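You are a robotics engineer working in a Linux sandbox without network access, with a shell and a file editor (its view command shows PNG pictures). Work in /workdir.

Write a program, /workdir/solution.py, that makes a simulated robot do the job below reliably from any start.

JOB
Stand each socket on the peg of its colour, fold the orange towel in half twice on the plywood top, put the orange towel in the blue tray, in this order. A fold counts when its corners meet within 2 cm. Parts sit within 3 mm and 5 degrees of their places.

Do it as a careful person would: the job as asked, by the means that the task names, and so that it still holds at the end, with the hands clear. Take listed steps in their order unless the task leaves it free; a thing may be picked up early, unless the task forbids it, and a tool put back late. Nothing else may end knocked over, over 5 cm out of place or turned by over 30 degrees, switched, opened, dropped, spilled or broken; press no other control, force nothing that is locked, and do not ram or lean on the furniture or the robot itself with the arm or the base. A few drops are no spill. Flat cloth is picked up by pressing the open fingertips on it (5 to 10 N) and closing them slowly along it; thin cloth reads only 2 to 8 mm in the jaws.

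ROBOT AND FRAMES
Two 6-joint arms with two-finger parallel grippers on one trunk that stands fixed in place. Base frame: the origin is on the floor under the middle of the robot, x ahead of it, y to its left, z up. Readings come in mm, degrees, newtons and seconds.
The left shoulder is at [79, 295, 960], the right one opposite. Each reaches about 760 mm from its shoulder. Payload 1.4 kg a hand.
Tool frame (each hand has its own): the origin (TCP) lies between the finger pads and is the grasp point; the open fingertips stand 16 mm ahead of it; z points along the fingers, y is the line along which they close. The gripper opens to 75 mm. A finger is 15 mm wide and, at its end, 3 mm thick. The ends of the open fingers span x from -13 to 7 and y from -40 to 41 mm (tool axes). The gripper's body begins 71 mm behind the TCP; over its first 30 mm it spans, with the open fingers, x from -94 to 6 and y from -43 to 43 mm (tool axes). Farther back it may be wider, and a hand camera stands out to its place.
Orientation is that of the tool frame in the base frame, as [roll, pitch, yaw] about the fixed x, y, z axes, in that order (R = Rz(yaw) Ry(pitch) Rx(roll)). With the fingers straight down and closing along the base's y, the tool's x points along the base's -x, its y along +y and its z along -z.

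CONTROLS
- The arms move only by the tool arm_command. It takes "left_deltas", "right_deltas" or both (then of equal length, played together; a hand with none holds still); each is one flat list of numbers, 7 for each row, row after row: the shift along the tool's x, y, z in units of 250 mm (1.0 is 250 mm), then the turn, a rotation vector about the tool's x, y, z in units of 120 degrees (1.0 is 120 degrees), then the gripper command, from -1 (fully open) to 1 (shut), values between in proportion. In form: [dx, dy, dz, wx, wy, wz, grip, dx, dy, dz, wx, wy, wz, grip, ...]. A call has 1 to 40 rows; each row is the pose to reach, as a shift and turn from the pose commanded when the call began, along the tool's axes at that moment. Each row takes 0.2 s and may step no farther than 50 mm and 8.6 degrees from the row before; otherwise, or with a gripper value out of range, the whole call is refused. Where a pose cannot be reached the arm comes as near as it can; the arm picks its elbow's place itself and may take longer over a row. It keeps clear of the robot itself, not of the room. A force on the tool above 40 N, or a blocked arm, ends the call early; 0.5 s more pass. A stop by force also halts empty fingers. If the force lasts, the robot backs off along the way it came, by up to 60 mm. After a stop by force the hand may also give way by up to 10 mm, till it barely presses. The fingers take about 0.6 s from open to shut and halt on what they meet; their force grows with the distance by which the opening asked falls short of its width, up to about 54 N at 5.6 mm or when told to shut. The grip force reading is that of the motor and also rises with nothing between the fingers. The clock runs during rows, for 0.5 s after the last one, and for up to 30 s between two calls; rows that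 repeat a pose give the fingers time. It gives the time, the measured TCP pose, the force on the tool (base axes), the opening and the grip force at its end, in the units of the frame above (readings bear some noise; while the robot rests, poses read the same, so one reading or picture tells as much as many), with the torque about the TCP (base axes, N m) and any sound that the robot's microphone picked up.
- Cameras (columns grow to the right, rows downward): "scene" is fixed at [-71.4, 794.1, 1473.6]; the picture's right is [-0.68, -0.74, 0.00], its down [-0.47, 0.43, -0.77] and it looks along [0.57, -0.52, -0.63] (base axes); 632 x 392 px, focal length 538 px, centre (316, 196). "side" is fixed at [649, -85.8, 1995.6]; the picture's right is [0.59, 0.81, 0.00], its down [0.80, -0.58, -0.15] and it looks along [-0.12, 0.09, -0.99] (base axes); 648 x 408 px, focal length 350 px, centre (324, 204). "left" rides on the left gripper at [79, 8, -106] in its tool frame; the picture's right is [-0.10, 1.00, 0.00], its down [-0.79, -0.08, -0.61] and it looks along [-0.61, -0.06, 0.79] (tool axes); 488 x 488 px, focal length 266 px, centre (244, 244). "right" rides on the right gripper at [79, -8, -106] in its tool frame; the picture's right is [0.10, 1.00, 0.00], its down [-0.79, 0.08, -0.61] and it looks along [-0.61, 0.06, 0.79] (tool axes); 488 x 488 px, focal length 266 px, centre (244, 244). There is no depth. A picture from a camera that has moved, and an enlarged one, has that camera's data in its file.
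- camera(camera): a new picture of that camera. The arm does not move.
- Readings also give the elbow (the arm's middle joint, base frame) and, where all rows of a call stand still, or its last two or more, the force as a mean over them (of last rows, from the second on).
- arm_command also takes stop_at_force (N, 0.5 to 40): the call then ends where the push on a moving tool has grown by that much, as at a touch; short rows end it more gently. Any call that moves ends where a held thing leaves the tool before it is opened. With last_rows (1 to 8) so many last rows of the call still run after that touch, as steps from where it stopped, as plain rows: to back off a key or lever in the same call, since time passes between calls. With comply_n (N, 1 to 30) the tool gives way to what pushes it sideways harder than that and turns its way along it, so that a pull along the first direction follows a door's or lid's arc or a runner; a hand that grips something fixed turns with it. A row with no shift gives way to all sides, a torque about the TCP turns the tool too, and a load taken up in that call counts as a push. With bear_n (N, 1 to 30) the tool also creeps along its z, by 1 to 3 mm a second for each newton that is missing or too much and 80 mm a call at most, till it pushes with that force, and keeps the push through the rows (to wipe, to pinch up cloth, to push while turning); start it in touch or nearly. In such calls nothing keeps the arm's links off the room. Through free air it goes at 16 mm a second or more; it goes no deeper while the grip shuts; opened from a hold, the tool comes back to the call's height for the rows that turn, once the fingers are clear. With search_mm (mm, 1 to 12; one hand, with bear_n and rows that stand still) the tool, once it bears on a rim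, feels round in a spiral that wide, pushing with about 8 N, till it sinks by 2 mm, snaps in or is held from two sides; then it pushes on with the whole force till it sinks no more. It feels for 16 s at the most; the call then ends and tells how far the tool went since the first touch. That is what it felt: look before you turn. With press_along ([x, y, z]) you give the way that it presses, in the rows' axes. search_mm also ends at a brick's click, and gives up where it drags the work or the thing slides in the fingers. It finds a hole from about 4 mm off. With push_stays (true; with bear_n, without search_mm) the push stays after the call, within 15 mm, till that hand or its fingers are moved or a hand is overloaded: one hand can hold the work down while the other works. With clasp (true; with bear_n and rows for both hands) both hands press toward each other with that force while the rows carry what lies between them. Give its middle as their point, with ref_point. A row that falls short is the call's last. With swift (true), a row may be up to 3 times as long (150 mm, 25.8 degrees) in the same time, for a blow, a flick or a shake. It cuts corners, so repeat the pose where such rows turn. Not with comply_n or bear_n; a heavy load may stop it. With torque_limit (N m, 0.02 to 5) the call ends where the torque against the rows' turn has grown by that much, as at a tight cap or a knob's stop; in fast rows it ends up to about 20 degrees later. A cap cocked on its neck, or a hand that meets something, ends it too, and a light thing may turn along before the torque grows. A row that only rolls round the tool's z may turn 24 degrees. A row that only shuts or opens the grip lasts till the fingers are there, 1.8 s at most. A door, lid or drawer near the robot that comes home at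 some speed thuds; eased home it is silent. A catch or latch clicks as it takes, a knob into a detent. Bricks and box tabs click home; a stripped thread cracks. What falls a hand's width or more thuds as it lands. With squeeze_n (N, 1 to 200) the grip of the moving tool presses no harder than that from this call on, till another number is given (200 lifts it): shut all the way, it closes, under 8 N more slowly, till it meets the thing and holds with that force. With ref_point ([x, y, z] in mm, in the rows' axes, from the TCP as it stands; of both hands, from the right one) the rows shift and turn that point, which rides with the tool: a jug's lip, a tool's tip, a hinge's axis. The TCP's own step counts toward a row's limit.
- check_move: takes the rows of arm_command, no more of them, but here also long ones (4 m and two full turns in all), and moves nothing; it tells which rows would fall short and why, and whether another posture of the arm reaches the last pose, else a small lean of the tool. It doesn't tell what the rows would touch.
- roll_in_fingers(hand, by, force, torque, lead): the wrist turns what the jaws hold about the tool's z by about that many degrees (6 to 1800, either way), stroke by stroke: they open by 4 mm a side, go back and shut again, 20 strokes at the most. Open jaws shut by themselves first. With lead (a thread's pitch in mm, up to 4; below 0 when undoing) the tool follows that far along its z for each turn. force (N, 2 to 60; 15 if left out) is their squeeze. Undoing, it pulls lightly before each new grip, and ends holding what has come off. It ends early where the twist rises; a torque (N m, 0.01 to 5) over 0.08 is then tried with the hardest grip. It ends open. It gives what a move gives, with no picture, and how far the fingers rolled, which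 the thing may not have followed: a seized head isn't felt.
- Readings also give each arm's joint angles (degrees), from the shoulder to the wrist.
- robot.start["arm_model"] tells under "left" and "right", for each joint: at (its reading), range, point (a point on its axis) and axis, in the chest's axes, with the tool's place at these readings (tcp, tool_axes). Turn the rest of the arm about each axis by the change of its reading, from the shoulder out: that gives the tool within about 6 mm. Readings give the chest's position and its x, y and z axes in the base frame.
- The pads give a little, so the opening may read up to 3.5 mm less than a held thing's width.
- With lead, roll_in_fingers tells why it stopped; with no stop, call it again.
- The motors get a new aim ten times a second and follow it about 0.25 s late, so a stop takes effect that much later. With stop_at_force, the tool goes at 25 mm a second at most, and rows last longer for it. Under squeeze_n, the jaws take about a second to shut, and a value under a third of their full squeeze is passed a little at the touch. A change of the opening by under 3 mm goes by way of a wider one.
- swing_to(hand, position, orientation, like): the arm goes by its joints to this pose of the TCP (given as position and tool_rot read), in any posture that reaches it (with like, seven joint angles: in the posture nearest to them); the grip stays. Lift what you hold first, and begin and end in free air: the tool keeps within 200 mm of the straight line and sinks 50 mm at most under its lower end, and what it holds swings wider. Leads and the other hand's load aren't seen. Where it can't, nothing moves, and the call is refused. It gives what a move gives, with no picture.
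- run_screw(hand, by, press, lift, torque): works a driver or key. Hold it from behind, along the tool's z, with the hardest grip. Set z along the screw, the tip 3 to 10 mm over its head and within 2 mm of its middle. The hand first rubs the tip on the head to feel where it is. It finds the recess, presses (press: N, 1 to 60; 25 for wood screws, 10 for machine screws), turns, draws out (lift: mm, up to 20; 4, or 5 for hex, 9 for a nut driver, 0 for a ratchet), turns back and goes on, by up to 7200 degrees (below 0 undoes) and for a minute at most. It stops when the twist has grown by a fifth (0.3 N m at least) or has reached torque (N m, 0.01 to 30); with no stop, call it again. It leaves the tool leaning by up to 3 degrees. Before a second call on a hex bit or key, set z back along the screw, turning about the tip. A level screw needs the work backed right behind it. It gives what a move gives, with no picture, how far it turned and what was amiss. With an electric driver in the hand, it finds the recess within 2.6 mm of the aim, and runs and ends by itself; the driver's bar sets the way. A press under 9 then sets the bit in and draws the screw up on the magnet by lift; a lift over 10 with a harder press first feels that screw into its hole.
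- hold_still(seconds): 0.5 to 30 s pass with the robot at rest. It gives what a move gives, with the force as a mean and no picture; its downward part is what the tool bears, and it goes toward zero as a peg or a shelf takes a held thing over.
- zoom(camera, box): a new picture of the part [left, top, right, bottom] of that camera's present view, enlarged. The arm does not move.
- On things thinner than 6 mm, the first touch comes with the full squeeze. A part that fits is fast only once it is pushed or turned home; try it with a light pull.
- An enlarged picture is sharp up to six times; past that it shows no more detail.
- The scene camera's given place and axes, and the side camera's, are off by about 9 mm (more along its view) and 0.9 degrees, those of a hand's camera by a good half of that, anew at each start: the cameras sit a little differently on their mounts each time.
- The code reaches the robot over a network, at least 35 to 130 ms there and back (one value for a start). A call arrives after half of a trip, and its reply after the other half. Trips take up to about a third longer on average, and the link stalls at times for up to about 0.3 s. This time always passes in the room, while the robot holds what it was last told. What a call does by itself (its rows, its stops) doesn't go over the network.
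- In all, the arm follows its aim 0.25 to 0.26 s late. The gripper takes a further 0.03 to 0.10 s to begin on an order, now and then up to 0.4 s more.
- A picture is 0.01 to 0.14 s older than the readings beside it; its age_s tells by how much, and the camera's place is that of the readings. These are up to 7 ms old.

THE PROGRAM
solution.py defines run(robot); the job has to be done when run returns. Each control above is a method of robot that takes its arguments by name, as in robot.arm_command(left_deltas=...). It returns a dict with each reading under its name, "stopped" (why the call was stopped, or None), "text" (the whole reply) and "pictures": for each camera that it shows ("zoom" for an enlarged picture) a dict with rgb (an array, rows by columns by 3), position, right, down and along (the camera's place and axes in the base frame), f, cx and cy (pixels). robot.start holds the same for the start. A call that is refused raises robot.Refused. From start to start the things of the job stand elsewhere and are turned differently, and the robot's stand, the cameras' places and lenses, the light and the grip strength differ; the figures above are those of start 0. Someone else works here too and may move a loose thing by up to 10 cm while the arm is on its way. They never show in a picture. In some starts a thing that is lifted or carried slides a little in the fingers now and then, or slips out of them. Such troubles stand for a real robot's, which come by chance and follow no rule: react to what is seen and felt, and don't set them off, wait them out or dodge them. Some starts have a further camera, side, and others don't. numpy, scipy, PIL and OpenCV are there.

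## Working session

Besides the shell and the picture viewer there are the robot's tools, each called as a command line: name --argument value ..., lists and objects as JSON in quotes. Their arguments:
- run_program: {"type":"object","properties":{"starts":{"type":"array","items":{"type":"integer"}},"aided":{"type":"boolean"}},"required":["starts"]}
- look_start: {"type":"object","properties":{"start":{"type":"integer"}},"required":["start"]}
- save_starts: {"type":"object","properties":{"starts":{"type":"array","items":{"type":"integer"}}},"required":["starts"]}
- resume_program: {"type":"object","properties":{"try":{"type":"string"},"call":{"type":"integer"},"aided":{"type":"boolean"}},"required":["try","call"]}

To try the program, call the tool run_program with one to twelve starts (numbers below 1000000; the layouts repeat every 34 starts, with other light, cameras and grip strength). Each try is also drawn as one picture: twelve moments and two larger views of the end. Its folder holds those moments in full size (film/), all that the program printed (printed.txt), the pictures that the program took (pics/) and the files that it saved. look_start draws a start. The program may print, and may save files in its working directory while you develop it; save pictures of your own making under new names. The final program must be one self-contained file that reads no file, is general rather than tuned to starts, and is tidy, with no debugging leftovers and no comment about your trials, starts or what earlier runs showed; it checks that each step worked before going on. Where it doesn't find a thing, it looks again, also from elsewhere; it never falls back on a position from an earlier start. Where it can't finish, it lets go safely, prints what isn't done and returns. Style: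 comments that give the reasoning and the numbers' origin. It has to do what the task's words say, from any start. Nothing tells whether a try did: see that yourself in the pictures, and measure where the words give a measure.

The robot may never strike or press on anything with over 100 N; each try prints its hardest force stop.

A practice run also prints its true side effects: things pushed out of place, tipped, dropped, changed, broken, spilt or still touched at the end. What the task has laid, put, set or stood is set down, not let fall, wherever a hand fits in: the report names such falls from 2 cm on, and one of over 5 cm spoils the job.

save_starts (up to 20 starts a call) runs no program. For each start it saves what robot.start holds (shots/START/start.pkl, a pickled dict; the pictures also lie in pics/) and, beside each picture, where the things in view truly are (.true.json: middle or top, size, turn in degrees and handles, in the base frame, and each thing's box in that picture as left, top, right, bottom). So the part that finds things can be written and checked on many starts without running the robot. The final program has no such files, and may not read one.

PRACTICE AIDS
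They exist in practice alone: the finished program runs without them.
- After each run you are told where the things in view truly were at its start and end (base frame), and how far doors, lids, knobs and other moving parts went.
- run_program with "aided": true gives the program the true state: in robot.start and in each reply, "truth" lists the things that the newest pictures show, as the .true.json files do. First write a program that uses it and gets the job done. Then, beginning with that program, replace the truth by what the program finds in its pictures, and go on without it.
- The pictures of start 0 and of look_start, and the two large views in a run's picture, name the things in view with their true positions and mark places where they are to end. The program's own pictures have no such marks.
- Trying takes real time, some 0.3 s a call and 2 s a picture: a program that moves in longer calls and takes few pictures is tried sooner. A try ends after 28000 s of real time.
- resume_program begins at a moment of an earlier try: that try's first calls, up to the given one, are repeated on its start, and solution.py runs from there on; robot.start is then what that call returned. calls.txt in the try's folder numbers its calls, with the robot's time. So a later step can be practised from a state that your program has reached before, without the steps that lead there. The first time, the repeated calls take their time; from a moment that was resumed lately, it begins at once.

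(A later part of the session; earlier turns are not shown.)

```bash
cd /workdir && cat src/h_sockets.py
```

```text
# ---------------------------------------------------------------- setting the sockets

GRIP_HEIGHT = 33        # of the TCP over a socket's foot: the pads then cover its upper half
# Where to look for loose sockets, from the rail's middle, and from how far: first in front
# of it, then round about, then more closely.
SURVEY = ((-115, -80, 330), (-115, 160, 330), (-220, 40, 330), (-130, 320, 330), (-130, -240, 330),
          (0, 130, 300), (0, -110, 300), (-50, 0, 230), (-140, 110, 230), (-140, -60, 230))
CARRY = 47              # a carried socket clears the loose ones, and falls no farther if it slips
SPARE = np.array([8, 0, 5])             # room kept toward the robot's body for the arm's errors
# The hand's parts that dip when it leans (tool frame): the body's edges and the camera.
HAND = np.array([[-94, y, z] for y in (-60, -20, 20, 60) for z in (-71, -115)] + [[95, 0, -106]])
# Leans before and after standing a socket up, with its top away from the hand (1) or toward it.
SWINGS = ((1, (-27, 42)), (-1, (38, -31)))
UPRIGHT, FALLEN, FLIPPED = range(3)


def anchor(view, rail):
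    """Correct a view's camera by the labels that it shows."""
    labels = {k: label_middle(view, rail.labels[k], rail.axes)
              for k in np.flatnonzero(view.shows(view.project(rail.labels)))}
    labels = {k: pixel for k, pixel in labels.items() if pixel is not None}
    if labels:
        def pose(v):
            place, axes = view.arm.camera(view.joints + v[:6], view.way)
            return place + v[6:], axes

        def misfit(v):
            return (view.project(rail.labels[list(labels)], pose(v)) - list(labels.values())).ravel()
        fit = np.zeros(9)
        for scale in (5, .6):
            fit = robust_fit(misfit, fit, lambda v: v / np.repeat([.15, .7], [6, 3]), scale, 3)
        view.place, view.axes = pose(fit)


class Sockets:
    """Takes the sockets from the table to their pegs."""

    def __init__(self, rig, arm, rail):
        self.rig, self.arm, self.rail = rig, arm, rail
        self.loose = {}                 # colour index: the point of the table under the socket
        self.posture, self.seated = {}, set()
        self.doubted = []               # (index, posture, point) that a close look did not bear out
        self.used = []                  # (index, heading) at which a fallen socket was laid down
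        self.foot = self.axis = None    # of the socket in the hand, in the tool's frame

    def missing(self):
        return [index for index in range(len(COLOURS)) if index not in self.seated]

    def doubt(self, index):
        self.doubted.append((index, self.posture[index], self.loose[index]))

    def finds(self, view, middle):
        """What may be missing sockets in a view: colour index, posture, point and score."""
        seated = self.rail.pegs[list(self.seated)]
        for posture in UPRIGHT, FLIPPED:
            standing = standing_sockets(view, middle, (160, 190), seated, posture == FLIPPED)
            for index, (foot, score) in standing.items():
                raised = view.cast(view.project(foot + HEIGHT * Z), RAIL_TOP + HEIGHT) - HEIGHT * Z
                # From afar an upright socket can pass for a flipped one, so that is a last resort.
                yield (index, posture, raised if self.rail.covers(raised) else foot,
                       score * (.29 if posture == FLIPPED else 1))
        for index in self.missing():
            foot, axis, score = lying_socket(view, index, middle, 180, self.rail)
            if score > .3:
                yield index, FALLEN, foot + HEIGHT / 2 * axis - RADIUS[index] * Z, score

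    def survey(self, wanted):
        """Find the loose sockets anew, looking farther afield until the wanted one shows."""
        self.loose, self.posture, scores = {}, {}, dict.fromkeys(self.missing(), 0)
        for number, (x, y, distance) in enumerate(SURVEY):
            middle = self.rail.spot(x, y)
            view = self.rig.look_at(self.arm, middle, distance, 10, above=18)
            for index, posture, spot, score in self.finds(view, middle):
                score *= .25 ** sum(other[:2] == (index, posture) and length(spot - other[2]) < 15
                                    for other in self.doubted)
                if score > scores.get(index, np.inf):
                    self.loose[index], self.posture[index], scores[index] = spot, posture, score
            if number and scores[wanted] >= .3:
                break
        note('survey', number, {k: p for k, p in self.posture.items() if p}, {k: (int(length((p - tsock(k))[:2])), round(float(scores[k]), 1)) for k, p in self.loose.items()})  #D

    def grasp_axes(self, index, attempt):
        """A hand direction that suits the socket and its peg and keeps off the neighbours.

        A lean of 25 degrees lets the camera see under the held socket and reaches far pegs.
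        Each attempt prefers another side, in case the light hid the socket's edges.
        """
        arm, foot, peg = self.arm, self.loose[index], self.rail.pegs[index]

        def crowding(axes):
            fingers = foot + np.outer([1, -1], axes[:, 1]) * (RADIUS[index] + 10)
            return -min([12] + [length((fingers - other)[:, :2]).min() - RADIUS[k]
                                for k, other in self.loose.items() if k != index])
        for lean in (25, 30, 18, 35, 10, 2, 40, -6):
            if arm.reaches(peg + GRIP_HEIGHT * Z, hand_axes(bearing(peg - arm.base), lean)):
                options = [hand_axes(bearing(foot - arm.base) + swing, lean)
                           for swing in np.roll((0, 20, -20, 40, -40), -(attempt % 3))]
                for axes in sorted(options, key=crowding)[:2]:
                    if self.rig.can_reach(arm, foot + GRIP_HEIGHT * Z - SPARE, axes):
                        return axes
        raise Trouble(f"the {COLOURS[index]} socket is out of reach")

    def pick(self, index, axes):
        """Grasp a standing socket. Tells whether the hand holds it."""
        rig, arm, guess = self.rig, self.arm, self.loose[index]
        arm.grip = grip_for(2 * RADIUS[index] + 14)
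        rig.move(arm, guess + 76 * Z, axes)
        view = rig.look(arm, guess + 22 * Z, 2)
        found = standing_sockets(view, guess, (18, 18))
        if index not in found:
            return False
        foot, _, agree = fit_socket(view, index, found[index][0], Z, [3, 3, .5, .5, .5, .01])
        if agree < .4:
            return False
        self.loose[index] = foot
        place = foot + GRIP_HEIGHT * Z + 1.5 * axes[:, 0]
        rig.settle(arm, place + 28 * Z, axes, 2.2)
        rig.move(arm, place, axes, 9)
        rig.open_to({arm: 0}, 2)
        place, axes = arm.pose()
        note(COLOURS[index], 'held', arm.width, axes.T @ (foot + GRIP_HEIGHT * Z - place), round(agree, 2))  #D
        self.foot, self.axis = axes.T @ (foot - place) * [1, 0, 1], axes.T @ Z
        return self.holds(index)

    def holds(self, index):
        return abs(self.arm.width - 2 * RADIUS[index] + 1) < 4

    def upright_lean(self):
        """The hand's lean at which the held socket is upright."""
        return np.degrees(np.arctan2(-self.axis[0], -self.axis[2]))

    def see_held(self, index):
        """Measure the held socket against the hand and against the rail, in one picture.
        Gives how far it is from sitting on its peg."""
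        (place, axes), peg = self.arm.pose(), self.rail.pegs[index]
        view = self.rig.look(self.arm, peg + 14 * Z, 2)
        foot, axis = place + axes @ self.foot, axes @ self.axis
        best = fit_socket(view, index, foot, axis, [3, 2, 3, 3, 3, .01])
        if best[2] < .65:               # it has slid or swung between the pads
            for swing in (0, -10, 10, -20, 20, -30, 30):
                swung = turn(swing * axes[:, 1])
                for slide in (0, 3, 6, 9, 12, -3):
                    fit = fit_socket(view, index, place + swung @ (foot - place) - slide * Z,
                                     swung @ axis, [3, 2, 3, 6, 6, .01])
                    best = max(best, fit, key=lambda f: f[2])
        if best[2] > .45:
            foot, axis, _ = best
        in_view = view.axes.T @ (foot - view.place)
        anchor(view, self.rail)
        over = view.place + view.axes @ in_view - peg
        note('  hover', axes.T @ (foot - place) - self.foot, axis[:2] * 57, round(best[2], 2), over)  #D
        self.foot, self.axis = axes.T @ (foot - place), axes.T @ axis
        return over

    def set_down(self, index):
        """Carry the held socket to its peg and lower it. Tells whether it went all the way."""
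        rig, arm, peg = self.rig, self.arm, self.rail.pegs[index]
        start, axes = arm.pose()
        x, y, _ = (start - self.rail.pegs[3]) @ self.rail.axes
        path = [(start + 12 * Z, axes), (start + CARRY * Z, axes)]
        axes = turn((bearing(peg - arm.base) - heading_of(axes)) * Z) @ axes
        place = at_height(peg, PEG_TOP + 7) - axes @ self.foot
        # Seated sockets stand higher, so pass in front of them and come in squarely.
        way = [self.rail.spot(-60, y)] * int(x > -60) + [self.rail.spot(-60, PEG_Y[index]), place]
        rig.follow({arm: path + [(at_height(spot, start[2] + CARRY), axes) for spot in way] + [(place, axes)]}, 20)
        for _ in range(6):
            if not self.holds(index):
                break
            rig.settle(arm, place, axes, 2)
            over = self.see_held(index)
            if self.upright_lean() > 46:        # the camera would come down on the loose sockets
                break
            place, axes = arm.pose()
            seat = place + axes @ self.foot - over
            tilt = np.degrees(np.cross(axes @ self.axis, Z))
            axes = turn(tilt * (length(tilt) > 2)) @ axes
            place = seat + (PEG_TOP + 7 - RAIL_TOP) * Z - axes @ self.foot
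            if length(tilt) > 5 or length(over[:2]) > 6:
                continue
            if length(tilt) > 2 or length(over[:2]) > .9:
                rig.settle(arm, place, axes, 1.2)
            # A socket that meets the peg's top skids forward, so err a little on the near side.
            rig.move(arm, seat - axes @ self.foot - [.3, 0, 2], axes, 4, False)
            short = (arm.pose()[0] + axes @ self.foot - seat)[2]
            note('  down', arm.pose()[0] + axes @ self.foot - seat, arm.force)  #D
            if short < 4:
                return True
            rig.move(arm, place + 3 * Z, axes, 8)
        return False

    def let_go(self, index):
        """Open just enough to clear the socket, as its neighbours are close, and rise."""
        place, axes = self.arm.pose()
        self.rig.open_to({self.arm: 2 * RADIUS[index] + 6}, 2)
        self.rig.move(self.arm, at_height(place, max(place[2], TABLE + 92)), axes, 15)

    def put_back(self, index, grasp):
        """Stand the held socket where it came from. If it has swung, the hand leans away from
        its `grasp` to right it, as far as there is room."""
        arm, (place, axes) = self.arm, self.arm.pose()
        righted = hand_axes(heading_of(grasp), np.clip(self.upright_lean(), -6, 42))
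        for share in 1, .7, .4, 0:
            there = turn(share * turn_vector(righted @ grasp.T)) @ grasp
            goal = self.loose[index] - there @ self.foot
            if self.rig.can_reach(arm, goal - SPARE, there):
                break
        way = (place, axes), (self.rail.spot(-60, PEG_Y[index]), axes), (goal, there)
        self.rig.follow({arm: [(at_height(spot, goal[2] + CARRY), frame) for spot, frame in way]}, 20)
        self.rig.move(arm, goal - Z, there, 8, False)

    def is_seated(self, index, view):
        anchor(view, self.rail)
        peg = self.rail.pegs[index]
        foot, axis, agree = fit_socket(view, index, peg, Z, [3, 3, .5, 2, 2, .01])
        note('  seat', foot - peg, round(agree, 2), tsock(index) - [*TRAIL[:2], 0] - PEG_Y[index] * Y)  #D
        return agree > .5 and length(foot - peg) < 3.5 and axis[2] > np.cos(np.radians(5))

    def has_room(self, index, place, axes):
        """Whether the hand can take this low pose without touching the rail or a socket."""
        hand = place + HAND @ axes.T
        hand = hand[hand[:, 2] < RAIL_TOP + HEIGHT + 15]
        others = [*self.rail.pegs, *(spot for k, spot in self.loose.items() if k != index)]
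        return (all((length((hand - other)[:, :2]) > 45).all() for other in others)
                and ((hand - self.rail.pegs[3]) @ self.rail.axes[:, 0] < 0).all()     # the leaflet is behind
                and abs(wrap(heading_of(axes) - bearing(place - self.arm.base))) < 102     # the wrist's roll
                and self.arm.reaches(place + CARRY * Z, axes, 1)
                and self.rig.can_reach(self.arm, place, axes))

    def free_place(self, index, heading, leans):
        """A bare spot in front of the rail, and a heading at which the hand can lean so there.

        A socket comes to lie up to 10 mm and 8 degrees off, so room to spare is preferred.
        """
        spots = [self.rail.spot(x, y) for x in (-110, -140, -170) for y in range(-100, 161, 40)]
        spots = [spot for spot in spots if all(length(spot - other) > 60 or k == index
                                               for k, other in self.loose.items())]
        options = [(spot, way) for spot in spots for way in range(-90, 91, 15)]
        options.sort(key=lambda o: length(o[0] - self.loose[index]) + abs(o[1] - heading)
                     + 100 * self.used.count((index, o[1])))
        for spares in ((12, 8), (12, -8), (-8, 0)), ((0, 0),):
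            for spot, way in options:
                if all(self.has_room(index, spot + [mm, 0, 20], hand_axes(way + angle, lean))
                       for lean in sorted(leans) for mm, angle in spares):
                    self.used.append((index, way))
                    return spot, way
        raise Trouble(f"there is no room to stand the {COLOURS[index]} socket up")

    def shift(self, index, first, second):
        """Grasp a socket in one pose of the hand and let go of it in another."""
        rig, arm = self.rig, self.arm

        def above(place, axes):
            return tip_pose(arm, place + 85 * Z, hand_axes(heading_of(axes), 5))
        arm.grip = grip_for(2 * RADIUS[index] + 18)
        rig.follow({arm: [above(*first), (first[0] + CARRY * Z, first[1])]})
        rig.settle(arm, first[0] + 40 * Z, first[1], 2.5)
        rig.move(arm, *first, 9, False)
        rig.open_to({arm: 0}, 2)
        note('  fallen held', arm.width, arm.pose()[0] - first[0], arm.force)  #D
        # By way of the mean heading, since the wrist cannot turn round through the back.
        halfway = (first[0] + second[0]) / 2, hand_axes((heading_of(first[1]) + heading_of(second[1])) / 2, 5)
        try:
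            if arm.width > RADIUS[index]:
                rig.follow({arm: [(place + CARRY * Z, axes) for place, axes in (first, halfway, second)]}, 25)
            if arm.width > RADIUS[index]:
                rig.move(arm, *second, 6, False)
                note('  fallen put', arm.width, arm.pose()[0] - second[0], arm.force)  #D
        finally:
            rig.open_to({arm: 2 * RADIUS[index] + 12}, 4)
            place, axes = arm.pose()
            rig.follow({arm: [(place + 20 * Z - 15 * axes[:, 2], axes), (place + CARRY * Z, axes),
                              above(place, axes)]}, 15)

    def swing(self, index, grasp, end, axis, lean):
        """Grasp a socket, swing the hand to `lean`, and set it down on the rim of that `end`."""
        place, axes = grasp
        spot, heading = self.free_place(index, heading_of(axes), [lean])
        swing = hand_axes(heading, lean) @ axes.T
        rim = RADIUS[index] * length((swing @ axis)[:2])
        note('  swing', lean, spot, heading)  #D
        self.shift(index, grasp, (spot + (rim - 1 + swing[2] @ (place - end)) * Z, swing @ axes))

    def stand_up(self, index):
        """Put a fallen socket back on its foot.

        The gripper's body and the camera leave the hand a swing of only 69 degrees over the
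        table. That does: from 21 degrees a socket rocks onto its foot, as it topples at 30.
        Where there is no room for the swing, or on the rail, whose labels confuse the view of
        it, the socket is laid somewhere else instead.
        """
        spot = self.loose[index]
        view = self.rig.look_at(self.arm, spot + 12 * Z, 230, -5, zoom=2)
        foot, axis, score = lying_socket(view, index, spot, 45, self.rail)
        note('fallen', index, score, foot, axis, tsock(index) + 19 * Z)  #D
        if score < .25:
            return self.doubt(index)
        print(f"Setback: the {COLOURS[index]} socket lies on its side.")
        # Beside the rail a finger has no room, so it is made to roll the socket off as it shuts.
        for side in np.outer([1, -1], np.cross(axis, Z)):
            foot = foot - 5 * side * self.rail.covers(foot + 24 * axis + (RADIUS[index] + 12) * side)

        def grasp(sense, lean):         # the fingers reach 7 mm past the widest part
            axes = hand_axes(bearing(sense * axis), lean)
            return foot + 24 * axis + 9 * axes[:, 2] / axes[2, 2], axes
        for sense, leans in SWINGS:
            if foot[2] < RAIL_TOP + 8 and self.has_room(index, *grasp(sense, leans[0])):
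                return self.swing(index, grasp(sense, leans[0]), foot, axis, leans[1])
        for lean in 5, 25, -10, 38:
            for sense, leans in SWINGS:
                place, axes = grasp(sense, lean)
                if self.has_room(index, place, axes):
                    spot, heading = self.free_place(index, bearing(sense * axis), leans)
                    note('  shift', leans, spot, heading)  #D
                    height = place[2] - foot[2] + RADIUS[index]
                    return self.shift(index, (place, axes), (spot + height * Z, hand_axes(heading, lean)))
        raise Trouble(f"the hand has no room at the fallen {COLOURS[index]} socket")

    def tip_over(self, index):
        """Lay a socket that stands on its head on its side, from where it can be stood up."""
        spot = self.loose[index]
        view = self.rig.look_at(self.arm, spot + 20 * Z, 200, 15, zoom=2)
        found = standing_sockets(view, spot, (25, 25), flipped=True)
        if index not in found or index in standing_sockets(view, spot, (25, 25)):
            return self.doubt(index)
        print(f"Setback: the {COLOURS[index]} socket stands on its head.")
        head = found[index][0]
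        note('flipped', index, head - tsock(index))  #D
        for heading in sorted(range(-90, 91, 15), key=abs):
            for before, after in (38, -22), (-20, 40):
                grasp = head + 28 * Z, hand_axes(heading, before)
                if self.has_room(index, *grasp):
                    return self.swing(index, grasp, head, Z, after)
        raise Trouble(f"the hand has no room at the flipped {COLOURS[index]} socket")

    def bring(self, index, attempt):
        """Take an upright socket to its peg. Tells whether it is then seen to sit there."""
        peg = self.rail.pegs[index]
        if length(self.loose[index] - peg) < 12 and self.is_seated(index, self.look_at_peg(index)):
            return True
        grasp = self.grasp_axes(index, attempt)
        held, placed = self.pick(index, grasp), False
        try:
            placed = held and self.set_down(index)
        finally:
            if not held:
                self.doubt(index)
            elif not self.holds(index):
                print(f"Setback: the {COLOURS[index]} socket has slipped from the fingers.")
            elif not placed:
                self.put_back(index, grasp)
            self.let_go(index)
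        return (length(self.arm.pose()[0] - peg) < 100
                and self.is_seated(index, self.rig.look(self.arm, peg + 14 * Z, 2)))

    def seat(self, index, may_turn):
        """Work at one socket, looking afresh after each step, until it sits on its peg."""
        for attempt in range(6 if may_turn else 3):
            if attempt or index not in self.loose:
                self.survey(index)
            posture = self.posture.get(index)
            if posture == UPRIGHT:
                if self.bring(index, attempt):
                    self.seated.add(index)
                    del self.loose[index]
                    return
            elif posture == FALLEN and may_turn:
                self.stand_up(index)
            elif posture == FLIPPED and may_turn:
                self.tip_over(index)
            else:
                return

    def look_at_peg(self, index):
        return self.rig.look_at(self.arm, self.rail.pegs[index] + 14 * Z, 220, 15, zoom=1.5)

    def check(self):
        """Look along the rail and note anew which sockets are on their pegs."""
        self.seated = set()
        for index in (1, 4, 6, 0, 2, 3, 5):
            if index not in self.seated:
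                view = self.look_at_peg(index)
                self.seated |= {k for k in self.missing() if abs(k - index) < 2 and self.is_seated(k, view)}
        note('check', self.seated)  #D

    def run(self):
        for sweep in range(4):
            for index in self.missing():        # smallest first, as on the leaflet
                try:
                    self.seat(index, sweep > 0)     # fallen ones wait until the table is clear
                except Trouble as trouble:
                    print(f"Setback: {trouble}.")
            self.check()
            if not self.missing():
                return
        raise Trouble("not on their pegs: " + ", ".join(COLOURS[index] for index in self.missing()))
```

View /workdir/runs/072_start331/film.png

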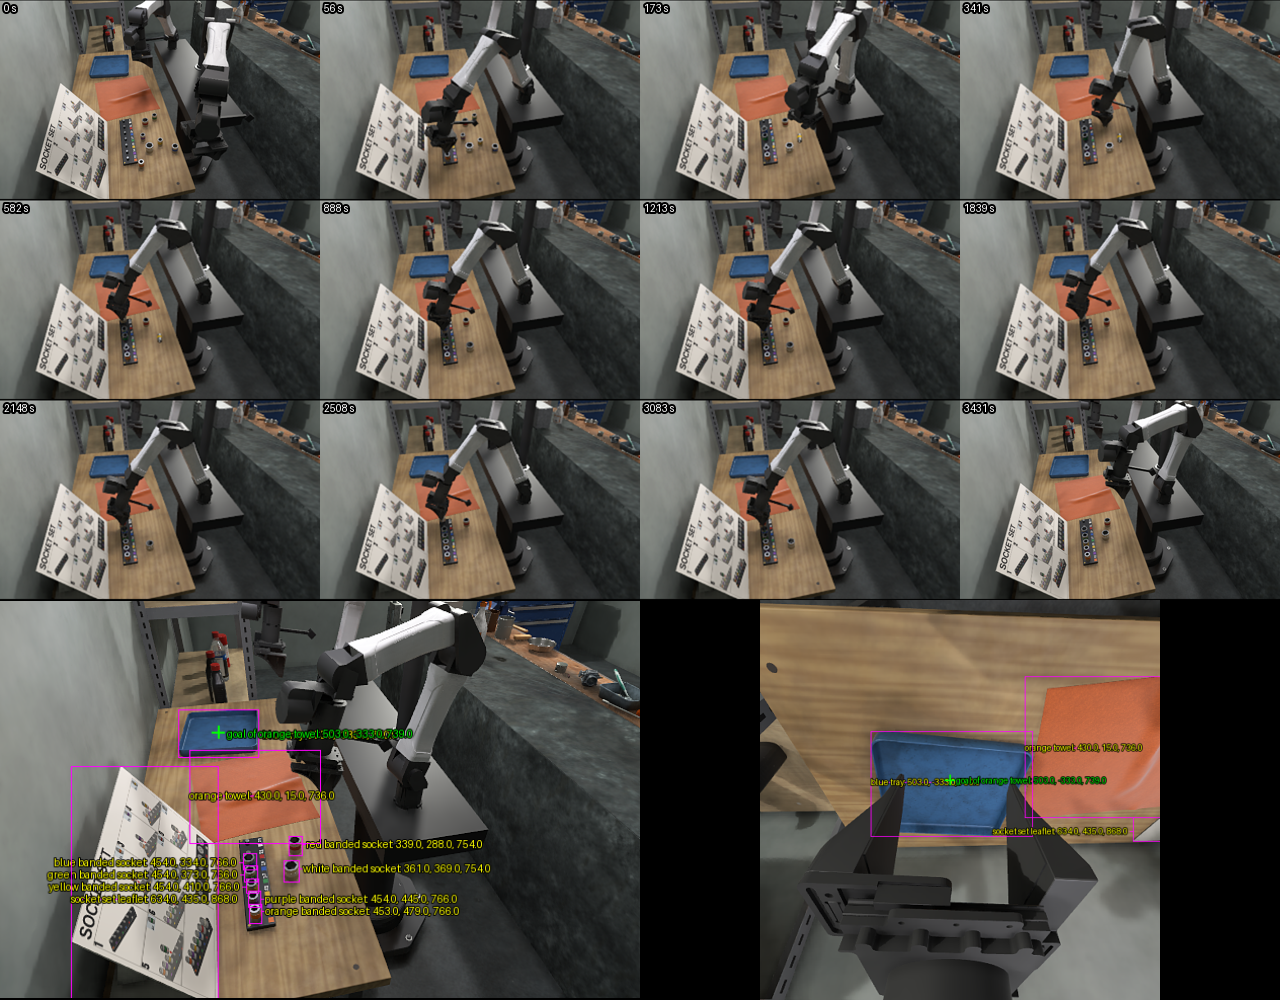

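```bash
cd /workdir && cat src/c_view.py
```

```text
# ---------------------------------------------------------------- pictures

class View:
    """A picture together with the place and axes of its camera."""

    def __init__(self, picture, arm=None):
        self.rgb = cv2.GaussianBlur(picture["rgb"].astype(np.float32), (0, 0), 0.7)
        self.hsv = cv2.cvtColor(self.rgb / 255, cv2.COLOR_RGB2HSV)
        self.f = picture["f"]
        self.centre = np.array([picture["cx"], picture["cy"]]) - 0.5   # of pixel middles
        self.size = np.array(self.rgb.shape[1::-1])
        self.place = np.array(picture["position"], float)
        self.axes = np.array([picture[k] for k in ("right", "down", "along")], float).T
        self.arm = arm
        if arm:
            self.joints, self.way = arm.joints.copy(), arm.way.copy()
            self.update()

    def update(self):
        """Place a hand camera by the arm's present calibration."""
        self.place, self.axes = self.arm.camera(self.joints, self.way)

    def project(self, points, pose=None):
        place, axes = pose or (self.place, self.axes)
        local = (np.asarray(points) - place) @ axes
        return local[..., :2] / np.maximum(local[..., 2:], 1) * self.f + self.centre

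    def ray(self, pixels):
        flat = (np.asarray(pixels, float) - self.centre) / self.f
        return np.concatenate([flat, np.ones(flat.shape[:-1] + (1,))], -1) @ self.axes.T

    def cast(self, pixels, z):
        """Where the pixels' rays meet the level z."""
        ray = self.ray(pixels)
        return self.place + ray * (z - self.place[2]) / np.minimum(ray[..., 2:], -1e-3)

    def shows(self, pixels, margin=2):
        return ((pixels > margin) & (pixels < self.size - 1 - margin)).all(-1)

    def sample(self, image, pixels, how=cv2.INTER_LINEAR):
        grid = pixels.reshape(len(pixels), -1, 2).astype(np.float32)
        found = cv2.remap(image, grid, None, how, borderMode=cv2.BORDER_REPLICATE)
        return found.reshape(pixels.shape[:-1] + image.shape[2:])

    def likeness(self, colour):
        """From 0 to 1 for each pixel: how well it matches a band's or label's colour."""
        hue, saturation, value = cv2.split(self.hsv)
        if colour == "white":
            return np.clip((.3 - saturation) / .08, 0, 1) * np.clip((value - .3) / .1, 0, 1)
        middle, spread, least = HUE[colour]
        return (np.clip(2.5 - 2 * np.abs(wrap(hue - middle)) / spread, 0, 1)
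                * np.clip(.5 + (saturation - least) / .12, 0, 1) * np.clip((value - .1) / .06, 0, 1))

    def edges(self, points, along, outward, tint, reach):
        """Find a model's edges to a fraction of a pixel.

        Across each projected edge point, look within `reach` pixels for the steepest
        outward fall of the colour `tint`. Gives pixels, their normals, and which count.
        """
        pixels = self.project(points)
        tangent = unit(self.project(points + .05 * along) - pixels)
        normal = tangent[:, ::-1] * [1, -1]
        normal *= np.sign(((self.project(points + .05 * outward) - pixels) * normal).sum(1))[:, None]
        steps = np.arange(-reach - .5, reach + .51, .25)
        line = pixels[:, None] + steps[:, None] * normal[:, None]
        profile = sum(self.sample(self.rgb, line + side * tangent[:, None], cv2.INTER_CUBIC)
                      for side in (-1, 0, 1)) / 3
        profile = (profile * np.broadcast_to(tint, points.shape)[:, None]).sum(2)
        fall, steps = profile[:, :-4] - profile[:, 4:], steps[2:-2]
        peak = np.argmax(fall * np.exp(-.3 * (steps / reach) ** 2), 1)
        height = fall[np.arange(len(peak)), peak]
        weight = np.clip(fall - .6 * height[:, None], 0, None) * (abs(steps - steps[peak, None]) < 2) + 1e-9
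        offset = (weight * steps).sum(1) / weight.sum(1)
        good = (height > 4) & (peak > 0) & (peak < len(steps) - 1) & self.shows(pixels, reach)
        return pixels + offset[:, None] * normal, normal, good


def robust_fit(residuals, start, prior, scale, rounds=4):
    """Gauss-Newton that gives outliers little say; `prior(x)` is in standard deviations."""
    x = np.array(start, float)
    for _ in range(rounds):
        weight = 1 / (1 + (residuals(x) / scale) ** 2) / scale

        def weighted(v):
            return np.r_[residuals(v) * weight, prior(v)]
        now = weighted(x)
        slope = np.array([(weighted(x + 1e-3 * e) - now) / 1e-3 for e in np.eye(len(x))]).T
        x -= np.linalg.lstsq(slope, now, rcond=None)[0]
    return x


# ---------------------------------------------------------------- the rail

class Rail:
    """The peg rail, given by its middle peg's x and y and its turn."""

    def __init__(self, pose):
        self.pose = np.array(pose, float)
        self.axes = turn(pose[2] * Z)
        self.pegs = at_height(pose, RAIL_TOP) + np.outer(PEG_Y, self.axes[:, 1])
        self.labels = self.pegs + self.axes[:, :2] @ LABEL_FROM_PEG

    def spot(self, x, y):
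        """The point of the table so far behind and left of the middle peg."""
        return at_height(self.pose, TABLE) + self.axes @ [x, y, 0]

    def covers(self, points, margin=0):
        local = ((points - self.pegs[3]) @ self.axes)[..., :2]
        return (abs(local - RAIL_MIDDLE) < RAIL_HALF + margin).all(-1)


def label_spots(view):
    """Patches of a label's colour and about its size, with black around them."""
    spots = []
    value = view.hsv[..., 2]
    for index, colour in enumerate(COLOURS[:-1]):       # white is too like the numerals
        count, patches, stats, middles = cv2.connectedComponentsWithStats(
            (view.likeness(colour) > .5).astype(np.uint8))
        for k in np.flatnonzero(stats[1:count, 4] >= 6) + 1:
            here, right, down = view.cast(middles[k] + [[0, 0], [1, 0], [0, 1]], RAIL_TOP)
            area = stats[k, 4] * length(np.cross(right - here, down - here))
            if 50 < area < 400:
                patch = (patches == k).astype(np.uint8)
                around = cv2.dilate(patch, np.ones((7, 7))) > cv2.dilate(patch, np.ones((3, 3)))
                if np.median(value[around]) < .85 * np.median(value[patch > 0]):
                    spots.append((index, here))
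    return spots


def label_middle(view, guess, axes):
    """The pixel at the middle of the square label near `guess`, or None if it is hidden."""
    sides = [(sign * axes[:, k], axes[:, 1 - k]) for k in (0, 1) for sign in (1, -1)]
    outward, along = (np.repeat([side[k] for side in sides], 5, 0) for k in (0, 1))
    outline = LABEL_HALF * (outward + along * np.tile(np.linspace(-.6, .6, 5), 4)[:, None])
    per_mm = view.f / length(guess - view.place)
    fit = np.zeros(5)                   # shift in x and y; growth and shear by blur and camera error

    def model(v):
        return guess + at_height(v, 0) + outline @ [[1 + v[2], v[4], 0], [v[4], 1 + v[3], 0], Z]
    for reach in (3, 1.5):
        colour = view.sample(view.rgb, view.project([guess + at_height(fit, 0)]))[0]
        # Without its grey part, a colour does not blur into the white numeral beside it.
        tint = unit(colour - colour.mean() * (np.ptp(colour) > .3 * colour.max()))
        found, normal, good = view.edges(model(fit), along, outward, tint, max(2, reach * per_mm))

        def misfit(v):
            return ((view.project(model(v)) - found) * normal).sum(1) * good
        fit = robust_fit(misfit, fit, lambda v: v / [5, 5, .1, .1, .05], reach * per_mm / 3)
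    agree = (good & (abs(misfit(fit)) < max(.6, .5 * per_mm))).reshape(4, 5).sum(1)
    if agree.min() >= 2 and agree.sum() >= 14 and abs(fit[2:4]).max() < .27:
        return view.project(guess + at_height(fit, 0))
    return None


def find_labels(view):
    """The rail's labels as {colour index: pixel}; empty if fewer than three are seen.

    Two patches fix a row; the row that most patches fit, at the true scale, is the
    rail. The leaflet prints the same row smaller, and with no wood in front of it.
    """
    spots = label_spots(view)
    best, best_score = None, 2
    for i, first in spots:
        for j, second in spots:
            step = (first - second) / (PEG_Y[i] - PEG_Y[j] + 1e-9)
            if j <= i or not .78 < length(step) < 1.25:
                continue
            row = first + np.outer(PEG_Y - PEG_Y[i], step)
            matched = {k: p for k, p in spots if length(p - row[k]) < 5}
            score = len(matched) - 4 * abs(length(step) - 1)
            if score > best_score and np.median(
                    view.sample(view.hsv, view.project(row + 32 * np.cross(Z, step)))[:, 1]) > .25:
                best, best_score = (row, matched, unit(step)), score
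    if best is None:
        return {}
    row, matched, along = best
    axes = np.array([np.cross(along, Z), along, Z]).T
    found = {k: label_middle(view, matched.get(k, row[k]), axes) for k in range(len(COLOURS))}
    found = {k: pixel for k, pixel in found.items() if pixel is not None}
    return found if len(found) >= 3 else {}


def rail_from(view, labels):
    """The rail that puts its labels where this view shows them."""
    points = view.cast(list(labels.values()), RAIL_TOP)
    along, middle = np.polyfit(PEG_Y[list(labels)], points[:, :2], 1)
    yaw = bearing(along) - 90
    return Rail([*(middle - turn(yaw * Z)[:2, :2] @ LABEL_FROM_PEG), yaw])


# ---------------------------------------------------------------- sockets in pictures

# A socket's flank mirrors the wood, so only its flat end and its band show well. Blue
# less 0.4 red is near zero on wood, towel and dark things, and high on bare steel.
STEEL = np.array([-.4, 0, 1], np.float32)


def spokes(view, foot, axis, angles):
    """Unit vectors round a socket's axis; angle 0 faces the camera."""
    sight = view.place - foot
    facing = unit(sight - (sight * axis).sum(-1, keepdims=True) * axis)
    a = np.radians(angles)[:, None]
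    return np.cos(a) * facing[..., None, :] + np.sin(a) * np.cross(axis, facing)[..., None, :]


def flank(view, foot, axis, radius, heights):
    """Pixels on the near side of one or many sockets, at these heights over the foot."""
    around = radius * spokes(view, foot, axis, np.linspace(-50, 50, 7))
    return view.project(np.concatenate(
        [(foot + h * axis)[..., None, :] + around for h in heights], -2))


def ring_scores(view, middle, half, radii):
    """How much each place round `middle` looks like a steel disc's centre, per radius.

    The picture is laid out on the level of `middle` at 1 mm a cell, where the end of a
    standing socket is a true circle. Gives the cells' places and scores up to 1.
    """
    pad = 19
    xs, ys = (middle[k] + np.arange(-half[k] - pad, half[k] + pad + 1.) for k in (0, 1))
    cells = np.stack(np.meshgrid(xs, ys, [middle[2]]), -1)[:, :, 0]
    pixels = view.project(cells)
    steel = view.sample(view.rgb @ STEEL, pixels)
    inner = np.s_[pad:-pad, pad:-pad]
    size, centre = steel[inner].shape[::-1], (np.array(steel.shape[::-1]) - 1) / 2
    angles = np.linspace(0, 2 * np.pi, 20, endpoint=False)
    scores = []
    for radius in radii:
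        falls = [cv2.getRectSubPix(steel, size, tuple(centre + (radius - 1) * way))
                 - cv2.getRectSubPix(steel, size, tuple(centre + (radius + 1.3) * way))
                 for way in np.c_[np.cos(angles), np.sin(angles)]]
        scores.append(np.clip(np.array(falls) / 16, -1, 1).mean(0))
    return cells[inner], np.array(scores) * view.shows(pixels[inner])


def fit_socket(view, index, foot, axis, slack):
    """Fit a socket's end and band to the picture's edges.

    `slack` is how far off the guess may be: mm in x, y and z, degrees about x, y and z.
    Gives the foot, the axis and the share of the edges that agree.
    """
    radius, pivot = RADIUS[index], foot + 28 * axis
    per_mm = view.f / length(pivot - view.place)
    whole = spokes(view, foot, axis, np.arange(0, 360, 10))
    near = spokes(view, foot, axis, np.arange(-70, 71, 10))
    band, steel = (np.median(view.sample(view.rgb, flank(view, foot, axis, radius, h)), 0)
                   for h in ((21, 26), (12, 34)))
    parts = [(near, BAND[0], -axis, unit(band - steel)), (near, BAND[1], axis, unit(band - steel))]
    for height, out in ((HEIGHT, axis), (0, -axis)):
        if unit(view.place - foot - height * axis) @ out > .12:
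            parts.append((whole, height, whole, STEEL))
    points = np.vstack([foot + h * axis + radius * ring for ring, h, _, _ in parts]) - pivot
    along = np.vstack([np.cross(axis, part[0]) for part in parts])
    outward, tint = (np.vstack([np.broadcast_to(part[k], part[0].shape) for part in parts])
                     for k in (2, 3))

    def model(v):
        return pivot + v[:3] + points @ turn(v[3:]).T
    fit = np.zeros(6)
    for reach in (2, 1.2, .8):
        found, normal, good = view.edges(model(fit), along, outward, tint, max(1.75, reach * per_mm))

        def misfit(v):
            return ((view.project(model(v)) - found) * normal).sum(1) * good
        fit = robust_fit(misfit, fit, lambda v: v / slack, max(.5, reach * per_mm / 3))
    agree = np.mean(good & (abs(misfit(fit)) < max(.7, .35 * per_mm)))
    axis = turn(fit[3:]) @ axis
    return pivot + fit[:3] - 28 * axis, axis, agree


def paler(view, band, bare):
    """From 0 to 1: whether the pixels `band` are white, that is, far paler than the steel."""
    band, bare = (np.percentile(view.sample(view.rgb, pixels).min(-1), 30, -1) for pixels in (band, bare))
    return np.clip((band / (bare + 1) - 1.2) / .5, 0, 1)


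def band_matches(view, band, bare):
    """From 0 to 1 for each colour: how well it fits the band of a standing socket.

    Light from the wood tints band and steel alike, so their ratio keeps the band's colour.
    """
    red, green, blue = np.log((np.median(view.sample(view.rgb, band), 0) + 5)
                              / (np.median(view.sample(view.rgb, bare), 0) + 5))
    tint = np.array([red - green, blue - green])
    coloured = np.clip((length(tint) - .15 - .3 * max(green, 0)) / .2, 0, 1)
    nearness = np.clip(1.5 - abs(wrap(bearing(tint) - BAND_TINT)) / 20, 0, 1)
    return np.r_[coloured * nearness, (1 - coloured) * paler(view, band, bare)]


def standing_sockets(view, middle, half, ignore=(), flipped=False):
    """Sockets that stand within `half` of `middle`, on its level: {colour index: (foot, score)}.

    One that is `flipped` stands on its head, and so wears its band lower.
    """
    heights = ((12, 14), (25,)) if flipped else ((22, 25), (10,))       # on the band, and off it
    radii = np.array([10.5, 11.5, 13, 14.6, 16])
    cells, scores = ring_scores(view, middle + HEIGHT * Z, half, radii)
    score = scores.max(0).astype(np.float32)
    peaks = (score > .6) & (score == cv2.dilate(score, np.ones((19, 19))))
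    found = {}
    for row, column in zip(*np.nonzero(peaks)):
        foot, radius = cells[row, column] - HEIGHT * Z, radii[scores[:, row, column].argmax()]
        top = view.project(cells[row, column])
        if any(length(view.cast(top, other[2] + HEIGHT) - HEIGHT * Z - other) < 15 for other in ignore):
            continue
        band, bare = (flank(view, foot, Z, radius, h) for h in heights)
        match = band_matches(view, band, bare) * (abs(RADIUS - radius) < 2.3)
        index = int(match.argmax())
        merit = score[row, column] ** 2 * match[index] * min(1, length(band[3] - bare[3]) / 5)   # 0 from above
        if match[index] > .4 and view.shows(bare).all() and merit > found.get(index, (0, .2))[1]:
            found[index] = foot, merit
    return found


def steel_and_ground(view, rail):
    """From 0 to 1 for each pixel: whether it may be a lying socket's flank, which mirrors the
    grey ceiling and is brighter than the rail, and whether it is the bare table or rail."""
    pixels, value = np.stack(np.meshgrid(*map(np.arange, view.size)), -1), view.hsv[..., 2]
    on_rail = rail.covers(view.cast(pixels, RAIL_TOP), 4) | rail.covers(view.cast(pixels, TABLE), 4)
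    steel = np.clip((view.rgb[..., 2] / (view.rgb[..., 0] + 1) - .72) / .12, 0, 1)
    if on_rail.any():
        steel[on_rail & (value < 1.3 * np.median(value[on_rail]))] = 0
    return steel, np.maximum(wood_mask(view), on_rail * (1 - steel))


def lying_socket(view, index, middle, reach, rail):
    """The likeliest socket on its side within `reach` of `middle`: foot, axis and score.

    Bare steel runs from the band to both ends, the longer part to the foot, and no farther.
    """
    radius, (steel, ground) = RADIUS[index], steel_and_ground(view, rail)
    blur = np.clip(2.5 * length(middle - view.place) / view.f, 1.5, 4.5)       # mm
    likeness = view.likeness(COLOURS[index])

    def grid(centre, half, step):
        steps = np.arange(-half, half + .1, step)
        return centre + np.stack(np.meshgrid(steps, steps, [0]), -1).reshape(-1, 3)

    def best_of(bands, headings):
        axes = np.tile([turn(heading * Z) @ X for heading in headings], (len(bands), 1))
        feet = np.repeat(bands, len(headings), 0) - np.mean(BAND) * axes
        band, bare, beyond = (flank(view, feet, axes, radius, heights) for heights in (
            (BAND[0] + blur, BAND[1] - blur), (blur, BAND[0] - blur, BAND[1] + blur, HEIGHT - blur),
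            (-2 - blur, HEIGHT + 2 + blur)))
        beside = view.project((feet + np.mean(BAND) * axes)[:, None]
                              + (radius + 2 + blur) * spokes(view, feet, axes, [-90, 90]))
        match = view.sample(likeness, band).mean(-1)
        if COLOURS[index] == "white":   # counts for less, as paper and glints are white too
            match *= .6 * paler(view, band, bare)
        around = (view.sample(ground, beyond).mean(-1) * 2 + view.sample(ground, beside).mean(-1)) / 3
        both_ends = view.sample(steel, bare).reshape(len(feet), 2, -1).mean(-1).prod(-1)
        scores = match * both_ends * around ** 2 * view.shows(beyond).all(-1)
        best = scores.argmax()
        return feet[best], axes[best], scores[best]
    bands = grid(middle + radius * Z, reach, 3)
    bands[:, 2] = np.where(rail.covers(bands), RAIL_TOP, TABLE) + radius
    near_ground = cv2.blur(ground, (int(60 * view.f / length(middle - view.place)),) * 2) > .3
    bands = bands[view.sample(likeness * near_ground, view.project(bands)) * view.shows(view.project(bands)) > .5]
    if not len(bands):
        return None, None, 0
    foot, axis, _ = best_of(bands[::len(bands) // 600 + 1], range(0, 360, 20))
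    return best_of(grid(foot + np.mean(BAND) * axis, 3, 1), range(0, 360, 4))
```

```bash
cd /workdir && head -c 1500 runs/072_start331/calls.txt; echo; ls runs/072_start331/pics | head -20; ls runs/072_start331/pics | tail -5; cat dev/g4.py; cat dev/lib.py
```

```text
1 5.0 s arm_command
2 5.2 s camera
3 6.4 s arm_command
4 9.7 s arm_command
5 9.8 s zoom
6 11.5 s arm_command
7 11.6 s zoom
8 11.7 s camera
9 15.2 s arm_command
10 15.3 s camera
11 16.8 s arm_command
12 17.0 s camera
13 19.5 s arm_command
14 19.6 s camera
15 21.9 s arm_command
16 22.0 s camera
17 24.5 s arm_command
18 24.6 s camera
19 26.9 s arm_command
20 27.0 s camera
21 30.1 s arm_command
22 30.2 s camera
23 32.1 s arm_command
24 32.3 s camera
25 34.6 s arm_command
26 34.8 s camera
27 38.1 s arm_command
28 38.2 s camera
29 38.9 s check_move
30 41.1 s arm_command
31 41.2 s zoom
32 42.7 s arm_command
33 44.1 s arm_command
34 45.4 s arm_command
35 48.6 s arm_command
36 50.1 s arm_command
37 50.2 s zoom
38 51.7 s arm_command
39 53.5 s arm_command
40 54.7 s arm_command
41 56.4 s arm_command
42 56.5 s zoom
43 56.7 s check_move
44 59.1 s arm_command
45 59.2 s zoom
46 60.7 s arm_command
47 62.3 s arm_command
48 63.6 s arm_command
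49 67.0 s arm_command
50 68.5 s arm_command
51 68.6 s zoom
52 70.0 s arm_command
53 72.1 s arm_command
54 73.1 s arm_command
55 74.8 s arm_command
56 74.9 s zoom
57 75.0 s check_move
58 75.1 s check_move
59 78.0 s arm_command
60 78.1 s zoom
61 79.5 s arm_command
62 81.2 s arm_command
63 82.4 s arm_command
64 84.9 s arm_command
65 86.1 s arm_command
66 87.4 s arm_command
67 89.6 s arm_command
68 89.8 s camera
69 93.0 s arm_command
70 93.2 s camera
71 93.7 s check_move
72 93.8 s check_move
73 93.9 s check_move
74 94.1 s check_move
75 94.2 s check_move
76 97.
000_left.json
000_left.png
000_right.json
000_right.png
000_scene.json
000_scene.png
000_side.json
000_side.png
003_scene.json
003_scene.png
006_zoom.json
006_zoom.png
009_zoom.json
009_zoom.png
010_scene.json
010_scene.png
012_left.json
012_left.png
015_left.json
015_left.png
984_zoom.png
990_zoom.json
990_zoom.png
997_zoom.json
997_zoom.png
exec(open('/workdir/dev/lib.py').read())
from PIL import Image
def note(t,a,b): global N; N=(round(float(a),2),int(b))
def go(v):
    o=footprint([v],cloth_mask,TABLE+2)[0]
    if o is None: return None
    q=quadrangle(o); q=np.roll(q,-np.argmax(q@(Y-X)),0); shortfall(v,q); return N
print([(d[:3],int(length(c[0]-c[2])),go(v)) for d,v,c in pickle.load(open('/tmp/ends.pkl','rb'))])
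R=[]
for d in sorted(sum([glob.glob(f'/workdir/runs/{p}*') for p in ('02[34589]','04[12]')],[])):
    f=sorted(glob.glob(d+'/pics/*right*.json'))[-1]; j=json.load(open(f)); j['rgb']=np.array(Image.open(f[:-4]+'png').convert('RGB'))
    R.append((go(View(j)),d[-3:]))
print(sorted(R)[::-1][:14],len(R))
import glob,pickle,json,os
exec(''.join(open(f).read() for f in sorted(glob.glob('/workdir/src/[a-y]_*.py'))))
np.set_printoptions(precision=2,suppress=True,linewidth=200)
def truth(n):
    th={}
    for f in glob.glob(f'/workdir/shots/{n%34}/pics/*.true.json'):
        for t in json.load(open(f))['things']: th[t['name']]=t
    return th
def tile(ims,cols,fn='/workdir/view/a.png',sc=1):
    ims=[cv2.resize(i,None,fx=sc,fy=sc,interpolation=cv2.INTER_AREA if sc<1 else cv2.INTER_CUBIC) for i in ims]
    H=max(i.shape[0] for i in ims); W=max(i.shape[1] for i in ims)
    ims=[np.pad(i,((0,H-i.shape[0]),(0,W-i.shape[1]),(0,0))) for i in ims]
    while len(ims)%cols: ims.append(ims[0]*0)
    cv2.imwrite(fn,np.vstack([np.hstack(ims[i:i+cols]) for i in range(0,len(ims),cols)]))
def bgr(v): return np.ascontiguousarray(v.rgb[:,:,::-1].astype(np.uint8))
def dot(im,u,c=(0,255,0),r=1):
    for p in np.reshape(u,(-1,2)):
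        if np.abs(p).max()<5000: cv2.circle(im,(int(round(p[0])),int(round(p[1]))),r,c,-1)
def oldviews(d):
    out=[]
    for t,r,c in pickle.load(open(d+'/log.pkl','rb')):
        if t.startswith('move'): last=r; cmd=c
        elif t in('cam','zoom'):
            for k,p in r['pictures'].items():
                if k!='zoom': h=k
                v=View(p); v.reading=last; v.cmd=cmd; v.hand=h; v.zoom=k=='zoom'; out.append(v)
    return out
def load(d,keep=lambda n:True):
    start,L=pickle.load(open(glob.glob(f'/workdir/runs/{d}/log.pkl')[0],'rb'))
    arms={n:Arm(start,n) for n in('left','right')}; out=[]
    for l in L:
        if not keep(l['n']): continue
        a=arms.get(l['arm'])
        if a: a.joints,a.way=l['joints'],l['way']; a.set_errors(np.r_[l['errors'],0][:13])
        v=View(l['picture'],a); v.l=l; v.n=l['n']; out.append(v)
    return start,arms,out
```

```bash
cd /workdir && awk '{printf "%s:%s:%s ", $1,$2,substr($4,1,2)}' runs/072_start331/calls.txt | cut -c 1-6000 | cut -c 2000-6000; echo; ls runs/072_start331/pics/*.png | xargs -n1 basename | sort -n | sed -n 40,140p | tr '\n' ' '; cat runs/072_start331/pics/984_zoom.json
```

```text
9.2:zo 170:220.6:ar 171:222.1:ar 172:224.1:ar 173:225.1:ar 174:226.6:ar 175:226.7:zo 176:228.8:ar 177:229.8:ar 178:231.2:ar 179:232.7:ar 180:234.1:ar 181:234.2:zo 182:235.7:ar 183:237.7:ar 184:238.8:ar 185:240.2:ar 186:240.3:zo 187:241.8:ar 188:243.2:ar 189:244.7:ar 190:246.7:ar 191:247.7:ar 192:247.9:ch 193:250.7:ar 194:252.9:ar 195:254.2:ar 196:255.8:ar 197:256.0:zo 198:258.6:ar 199:258.7:ca 200:261.9:ar 201:262.1:ca 202:264.2:ar 203:264.3:ca 204:267.9:ar 205:268.0:ca 206:273.9:ar 207:274.0:ca 208:278.4:ar 209:278.5:ca 210:280.8:ar 211:280.9:zo 212:281.1:ch 213:282.9:ar 214:283.1:zo 215:284.5:ar 216:285.9:ar 217:287.2:ar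 218:291.0:ar 219:292.5:ar 220:293.9:ar 221:294.0:zo 222:295.9:ar 223:296.9:ar 224:298.4:ar 225:298.5:zo 226:300.6:ar 227:301.6:ar 228:303.0:ar 229:304.7:ar 230:304.8:zo 231:306.9:ar 232:307.9:ar 233:309.3:ar 234:309.5:zo 235:311.5:ar 236:312.6:ar 237:314.0:ar 238:314.1:zo 239:315.6:ar 240:317.0:ar 241:319.1:ar 242:320.1:ar 243:321.6:ar 244:321.7:zo 245:323.1:ar 246:325.0:ar 247:326.0:ar 248:326.1:ch 249:328.8:ar 250:330.8:ar 251:332.1:ar 252:333.8:ar 253:333.9:zo 254:334.0:ch 255:336.5:ar 256:336.6:zo 257:338.1:ar 258:339.5:ar 259:341.1:ar 260:342.4:ar 261:345.6:ar 262:347.1:ar 263:347.2:zo 264:349.1:ar 265:350.1:ar 266:351.6:ar 267:351.7:zo 268:353.8:ar 269:354.8:ar 270:356.2:ar 271:356.4:zo 272:357.8:ar 273:359.9:ar 274:360.9:ar 275:362.3:ar 276:362.5:zo 277:363.9:ar 278:366.0:ar 279:367.0:ar 280:368.5:ar 281:368.6:zo 282:370.1:ar 283:371.6:ar 284:373.0:ar 285:375.1:ar 286:376.1:ar 287:377.6:ar 288:377.7:zo 289:379.7:ar 290:380.8:ar 291:380.9:ch 292:383.4:ar 293:385.4:ar 294:386.6:ar 295:388.7:ar 296:390.7:ar 297:390.9:ca 298:394.1:ar 299:394.2:ca 300:394.7:ch 301:397.8:ar 302:397.9:zo 303:399.4:ar 304:400.8:ar 305:402.1:ar 306:405.3:ar 307:406.8:ar 308:406.9:zo 309:408.5:ar 310:410.5:ar 311:411.6:ar 312:413.0:ar 313:413.1:zo 314:415.2:ar 315:416.3:ar 316:417.7:ar 317:417.9:zo 318:419.3:ar 319:421.4:ar 320:422.4:ar 321:423.8:ar 322:423.9:zo 323:425.8:ar 324:427.0:ar 325:428.4:ar 326:429.8:ar 327:430.0:zo 328:432.0:ar 329:433.1:ar 330:434.5:ar 331:434.6:zo 332:436.7:ar 333:437.7:ar 334:437.9:ch 335:440.5:ar 336:442.8:ar 337:443.8:ar 338:445.8:ar 339:447.9:ar 340:448.0:ca 341:451.3:ar 342:451.4:ca 343:451.9:ch 344:455.1:ar 345:455.3:zo 346:456.7:ar 347:458.4:ar 348:459.6:ar 349:463.1:ar 350:464.5:ar 351:464.6:zo 352:466.5:ar 353:467.5:ar 354:468.9:ar 355:470.4:ar 356:470.5:zo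 357:472.6:ar 358:473.6:ar 359:475.1:ar 360:475.2:zo 361:477.1:ar 362:478.1:ar 363:479.5:ar 364:481.0:ar 365:481.1:zo 366:482.6:ar 367:484.6:ar 368:485.6:ar 369:487.2:ar 370:487.3:zo 371:488.8:ar 372:490.8:ar 373:491.8:ar 374:493.3:ar 375:493.4:zo 376:494.8:ho 377:494.9:zo 378:497.0:ar 379:498.0:ar 380:498.1:ch 381:501.0:ar 382:503.2:ar 383:504.3:ar 384:506.1:ar 385:506.2:ch 386:508.9:ar 387:509.0:zo 388:510.5:ar 389:511.9:ar 390:513.3:ar 391:514.6:ar 392:519.2:ar 393:520.7:ar 394:520.8:zo 395:522.3:ar 396:524.1:ar 397:525.1:ar 398:526.6:ar 399:526.7:zo 400:528.2:ar 401:529.6:ar 402:531.6:ar 403:532.7:ar 404:534.1:ar 405:534.2:zo 406:535.7:ar 407:537.5:ar 408:538.8:ar 409:540.2:ar 410:540.4:zo 411:541.8:ar 412:543.6:ar 413:544.8:ar 414:546.2:ar 415:546.4:zo 416:547.8:ar 417:549.7:ar 418:550.7:ar 419:552.1:ar 420:552.3:zo 421:554.3:ar 422:555.3:ar 423:555.5:ch 424:559.3:ar 425:561.4:ar 426:562.4:ar 427:564.4:ar 428:566.9:ar 429:567.0:ca 430:570.3:ar 431:570.4:ca 432:570.9:ch 433:573.1:ar 434:573.2:zo 435:574.7:ar 436:576.3:ar 437:577.6:ar 438:582.2:ar 439:583.8:ar 440:585.2:ar 441:585.3:zo 442:587.2:ar 443:588.2:ar 444:589.7:ar 445:591.1:ar 446:591.2:zo 447:593.3:ar 448:594.3:ar 449:595.8:ar 450:595.9:zo 451:597.3:ar 452:599.2:ar 453:600.2:ar 454:601.6:ar 455:601.8:zo 456:603.6:ar 457:604.7:ar 458:606.1:ar 459:606.2:zo 460:608.3:ar 461:609.5:ar 462:611.0:ar 463:611.1:zo 464:612.5:ar 465:614.0:ar 466:615.4:ar 467:617.5:ar 468:618.5:ar 469:618.6:ch 470:622.7:ar 471:624.5:ar 472:625.7:ar 473:627.6:ar 474:630.3:ar 475:630.5:ca 476:633.7:ar 477

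152_zoom.png 159_zoom.png 161_left.png 164_left.png 166_left.png 168_left.png 171_left.png 173_left.png 175_zoom.png 178_zoom.png 186_zoom.png 192_zoom.png 199_zoom.png 205_zoom.png 212_zoom.png 217_zoom.png 229_zoom.png 232_left.png 234_left.png 236_left.png 238_left.png 241_left.png 243_left.png 245_zoom.png 248_zoom.png 256_zoom.png 260_zoom.png 265_zoom.png 270_zoom.png 274_zoom.png 280_zoom.png 290_zoom.png 293_zoom.png 301_zoom.png 305_zoom.png 309_zoom.png 315_zoom.png 320_zoom.png 327_zoom.png 337_left.png 339_left.png 342_zoom.png 349_zoom.png 354_zoom.png 358_zoom.png 364_zoom.png 369_zoom.png 373_zoom.png 383_left.png 385_left.png 388_zoom.png 394_zoom.png 400_zoom.png 404_zoom.png 409_zoom.png 414_zoom.png 419_zoom.png 421_zoom.png 432_zoom.png 439_zoom.png 445_zoom.png 451_zoom.png 456_zoom.png 461_zoom.png 467_zoom.png 476_left.png 478_left.png 481_zoom.png 489_zoom.png 494_zoom.png 498_zoom.png 503_zoom.png 507_zoom.png 511_zoom.png 524_left.png 526_left.png 529_zoom.png 536_zoom.png 543_zoom.png 548_zoom.png 553_zoom.png 560_zoom.png 566_zoom.png 575_zoom.png 577_zoom.png 579_zoom.png 581_zoom.png 583_zoom.png 585_zoom.png 600_left.png 602_left.png 605_zoom.png 611_zoom.png 617_zoom.png 623_zoom.png 628_zoom.png 633_zoom.png 639_zoom.png 649_left.png 651_left.png 654_zoom.png {"position": [343.7, 312.7, 867.4], "right": [0.1681, 0.9835, 0.0662], "down": [0.5139, -0.1447, 0.8456], "along": [0.8413, -0.1081, -0.5297], "f": 532.3, "cx": 272.0, "cy": 384.0, "age_s": 0.027}
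```

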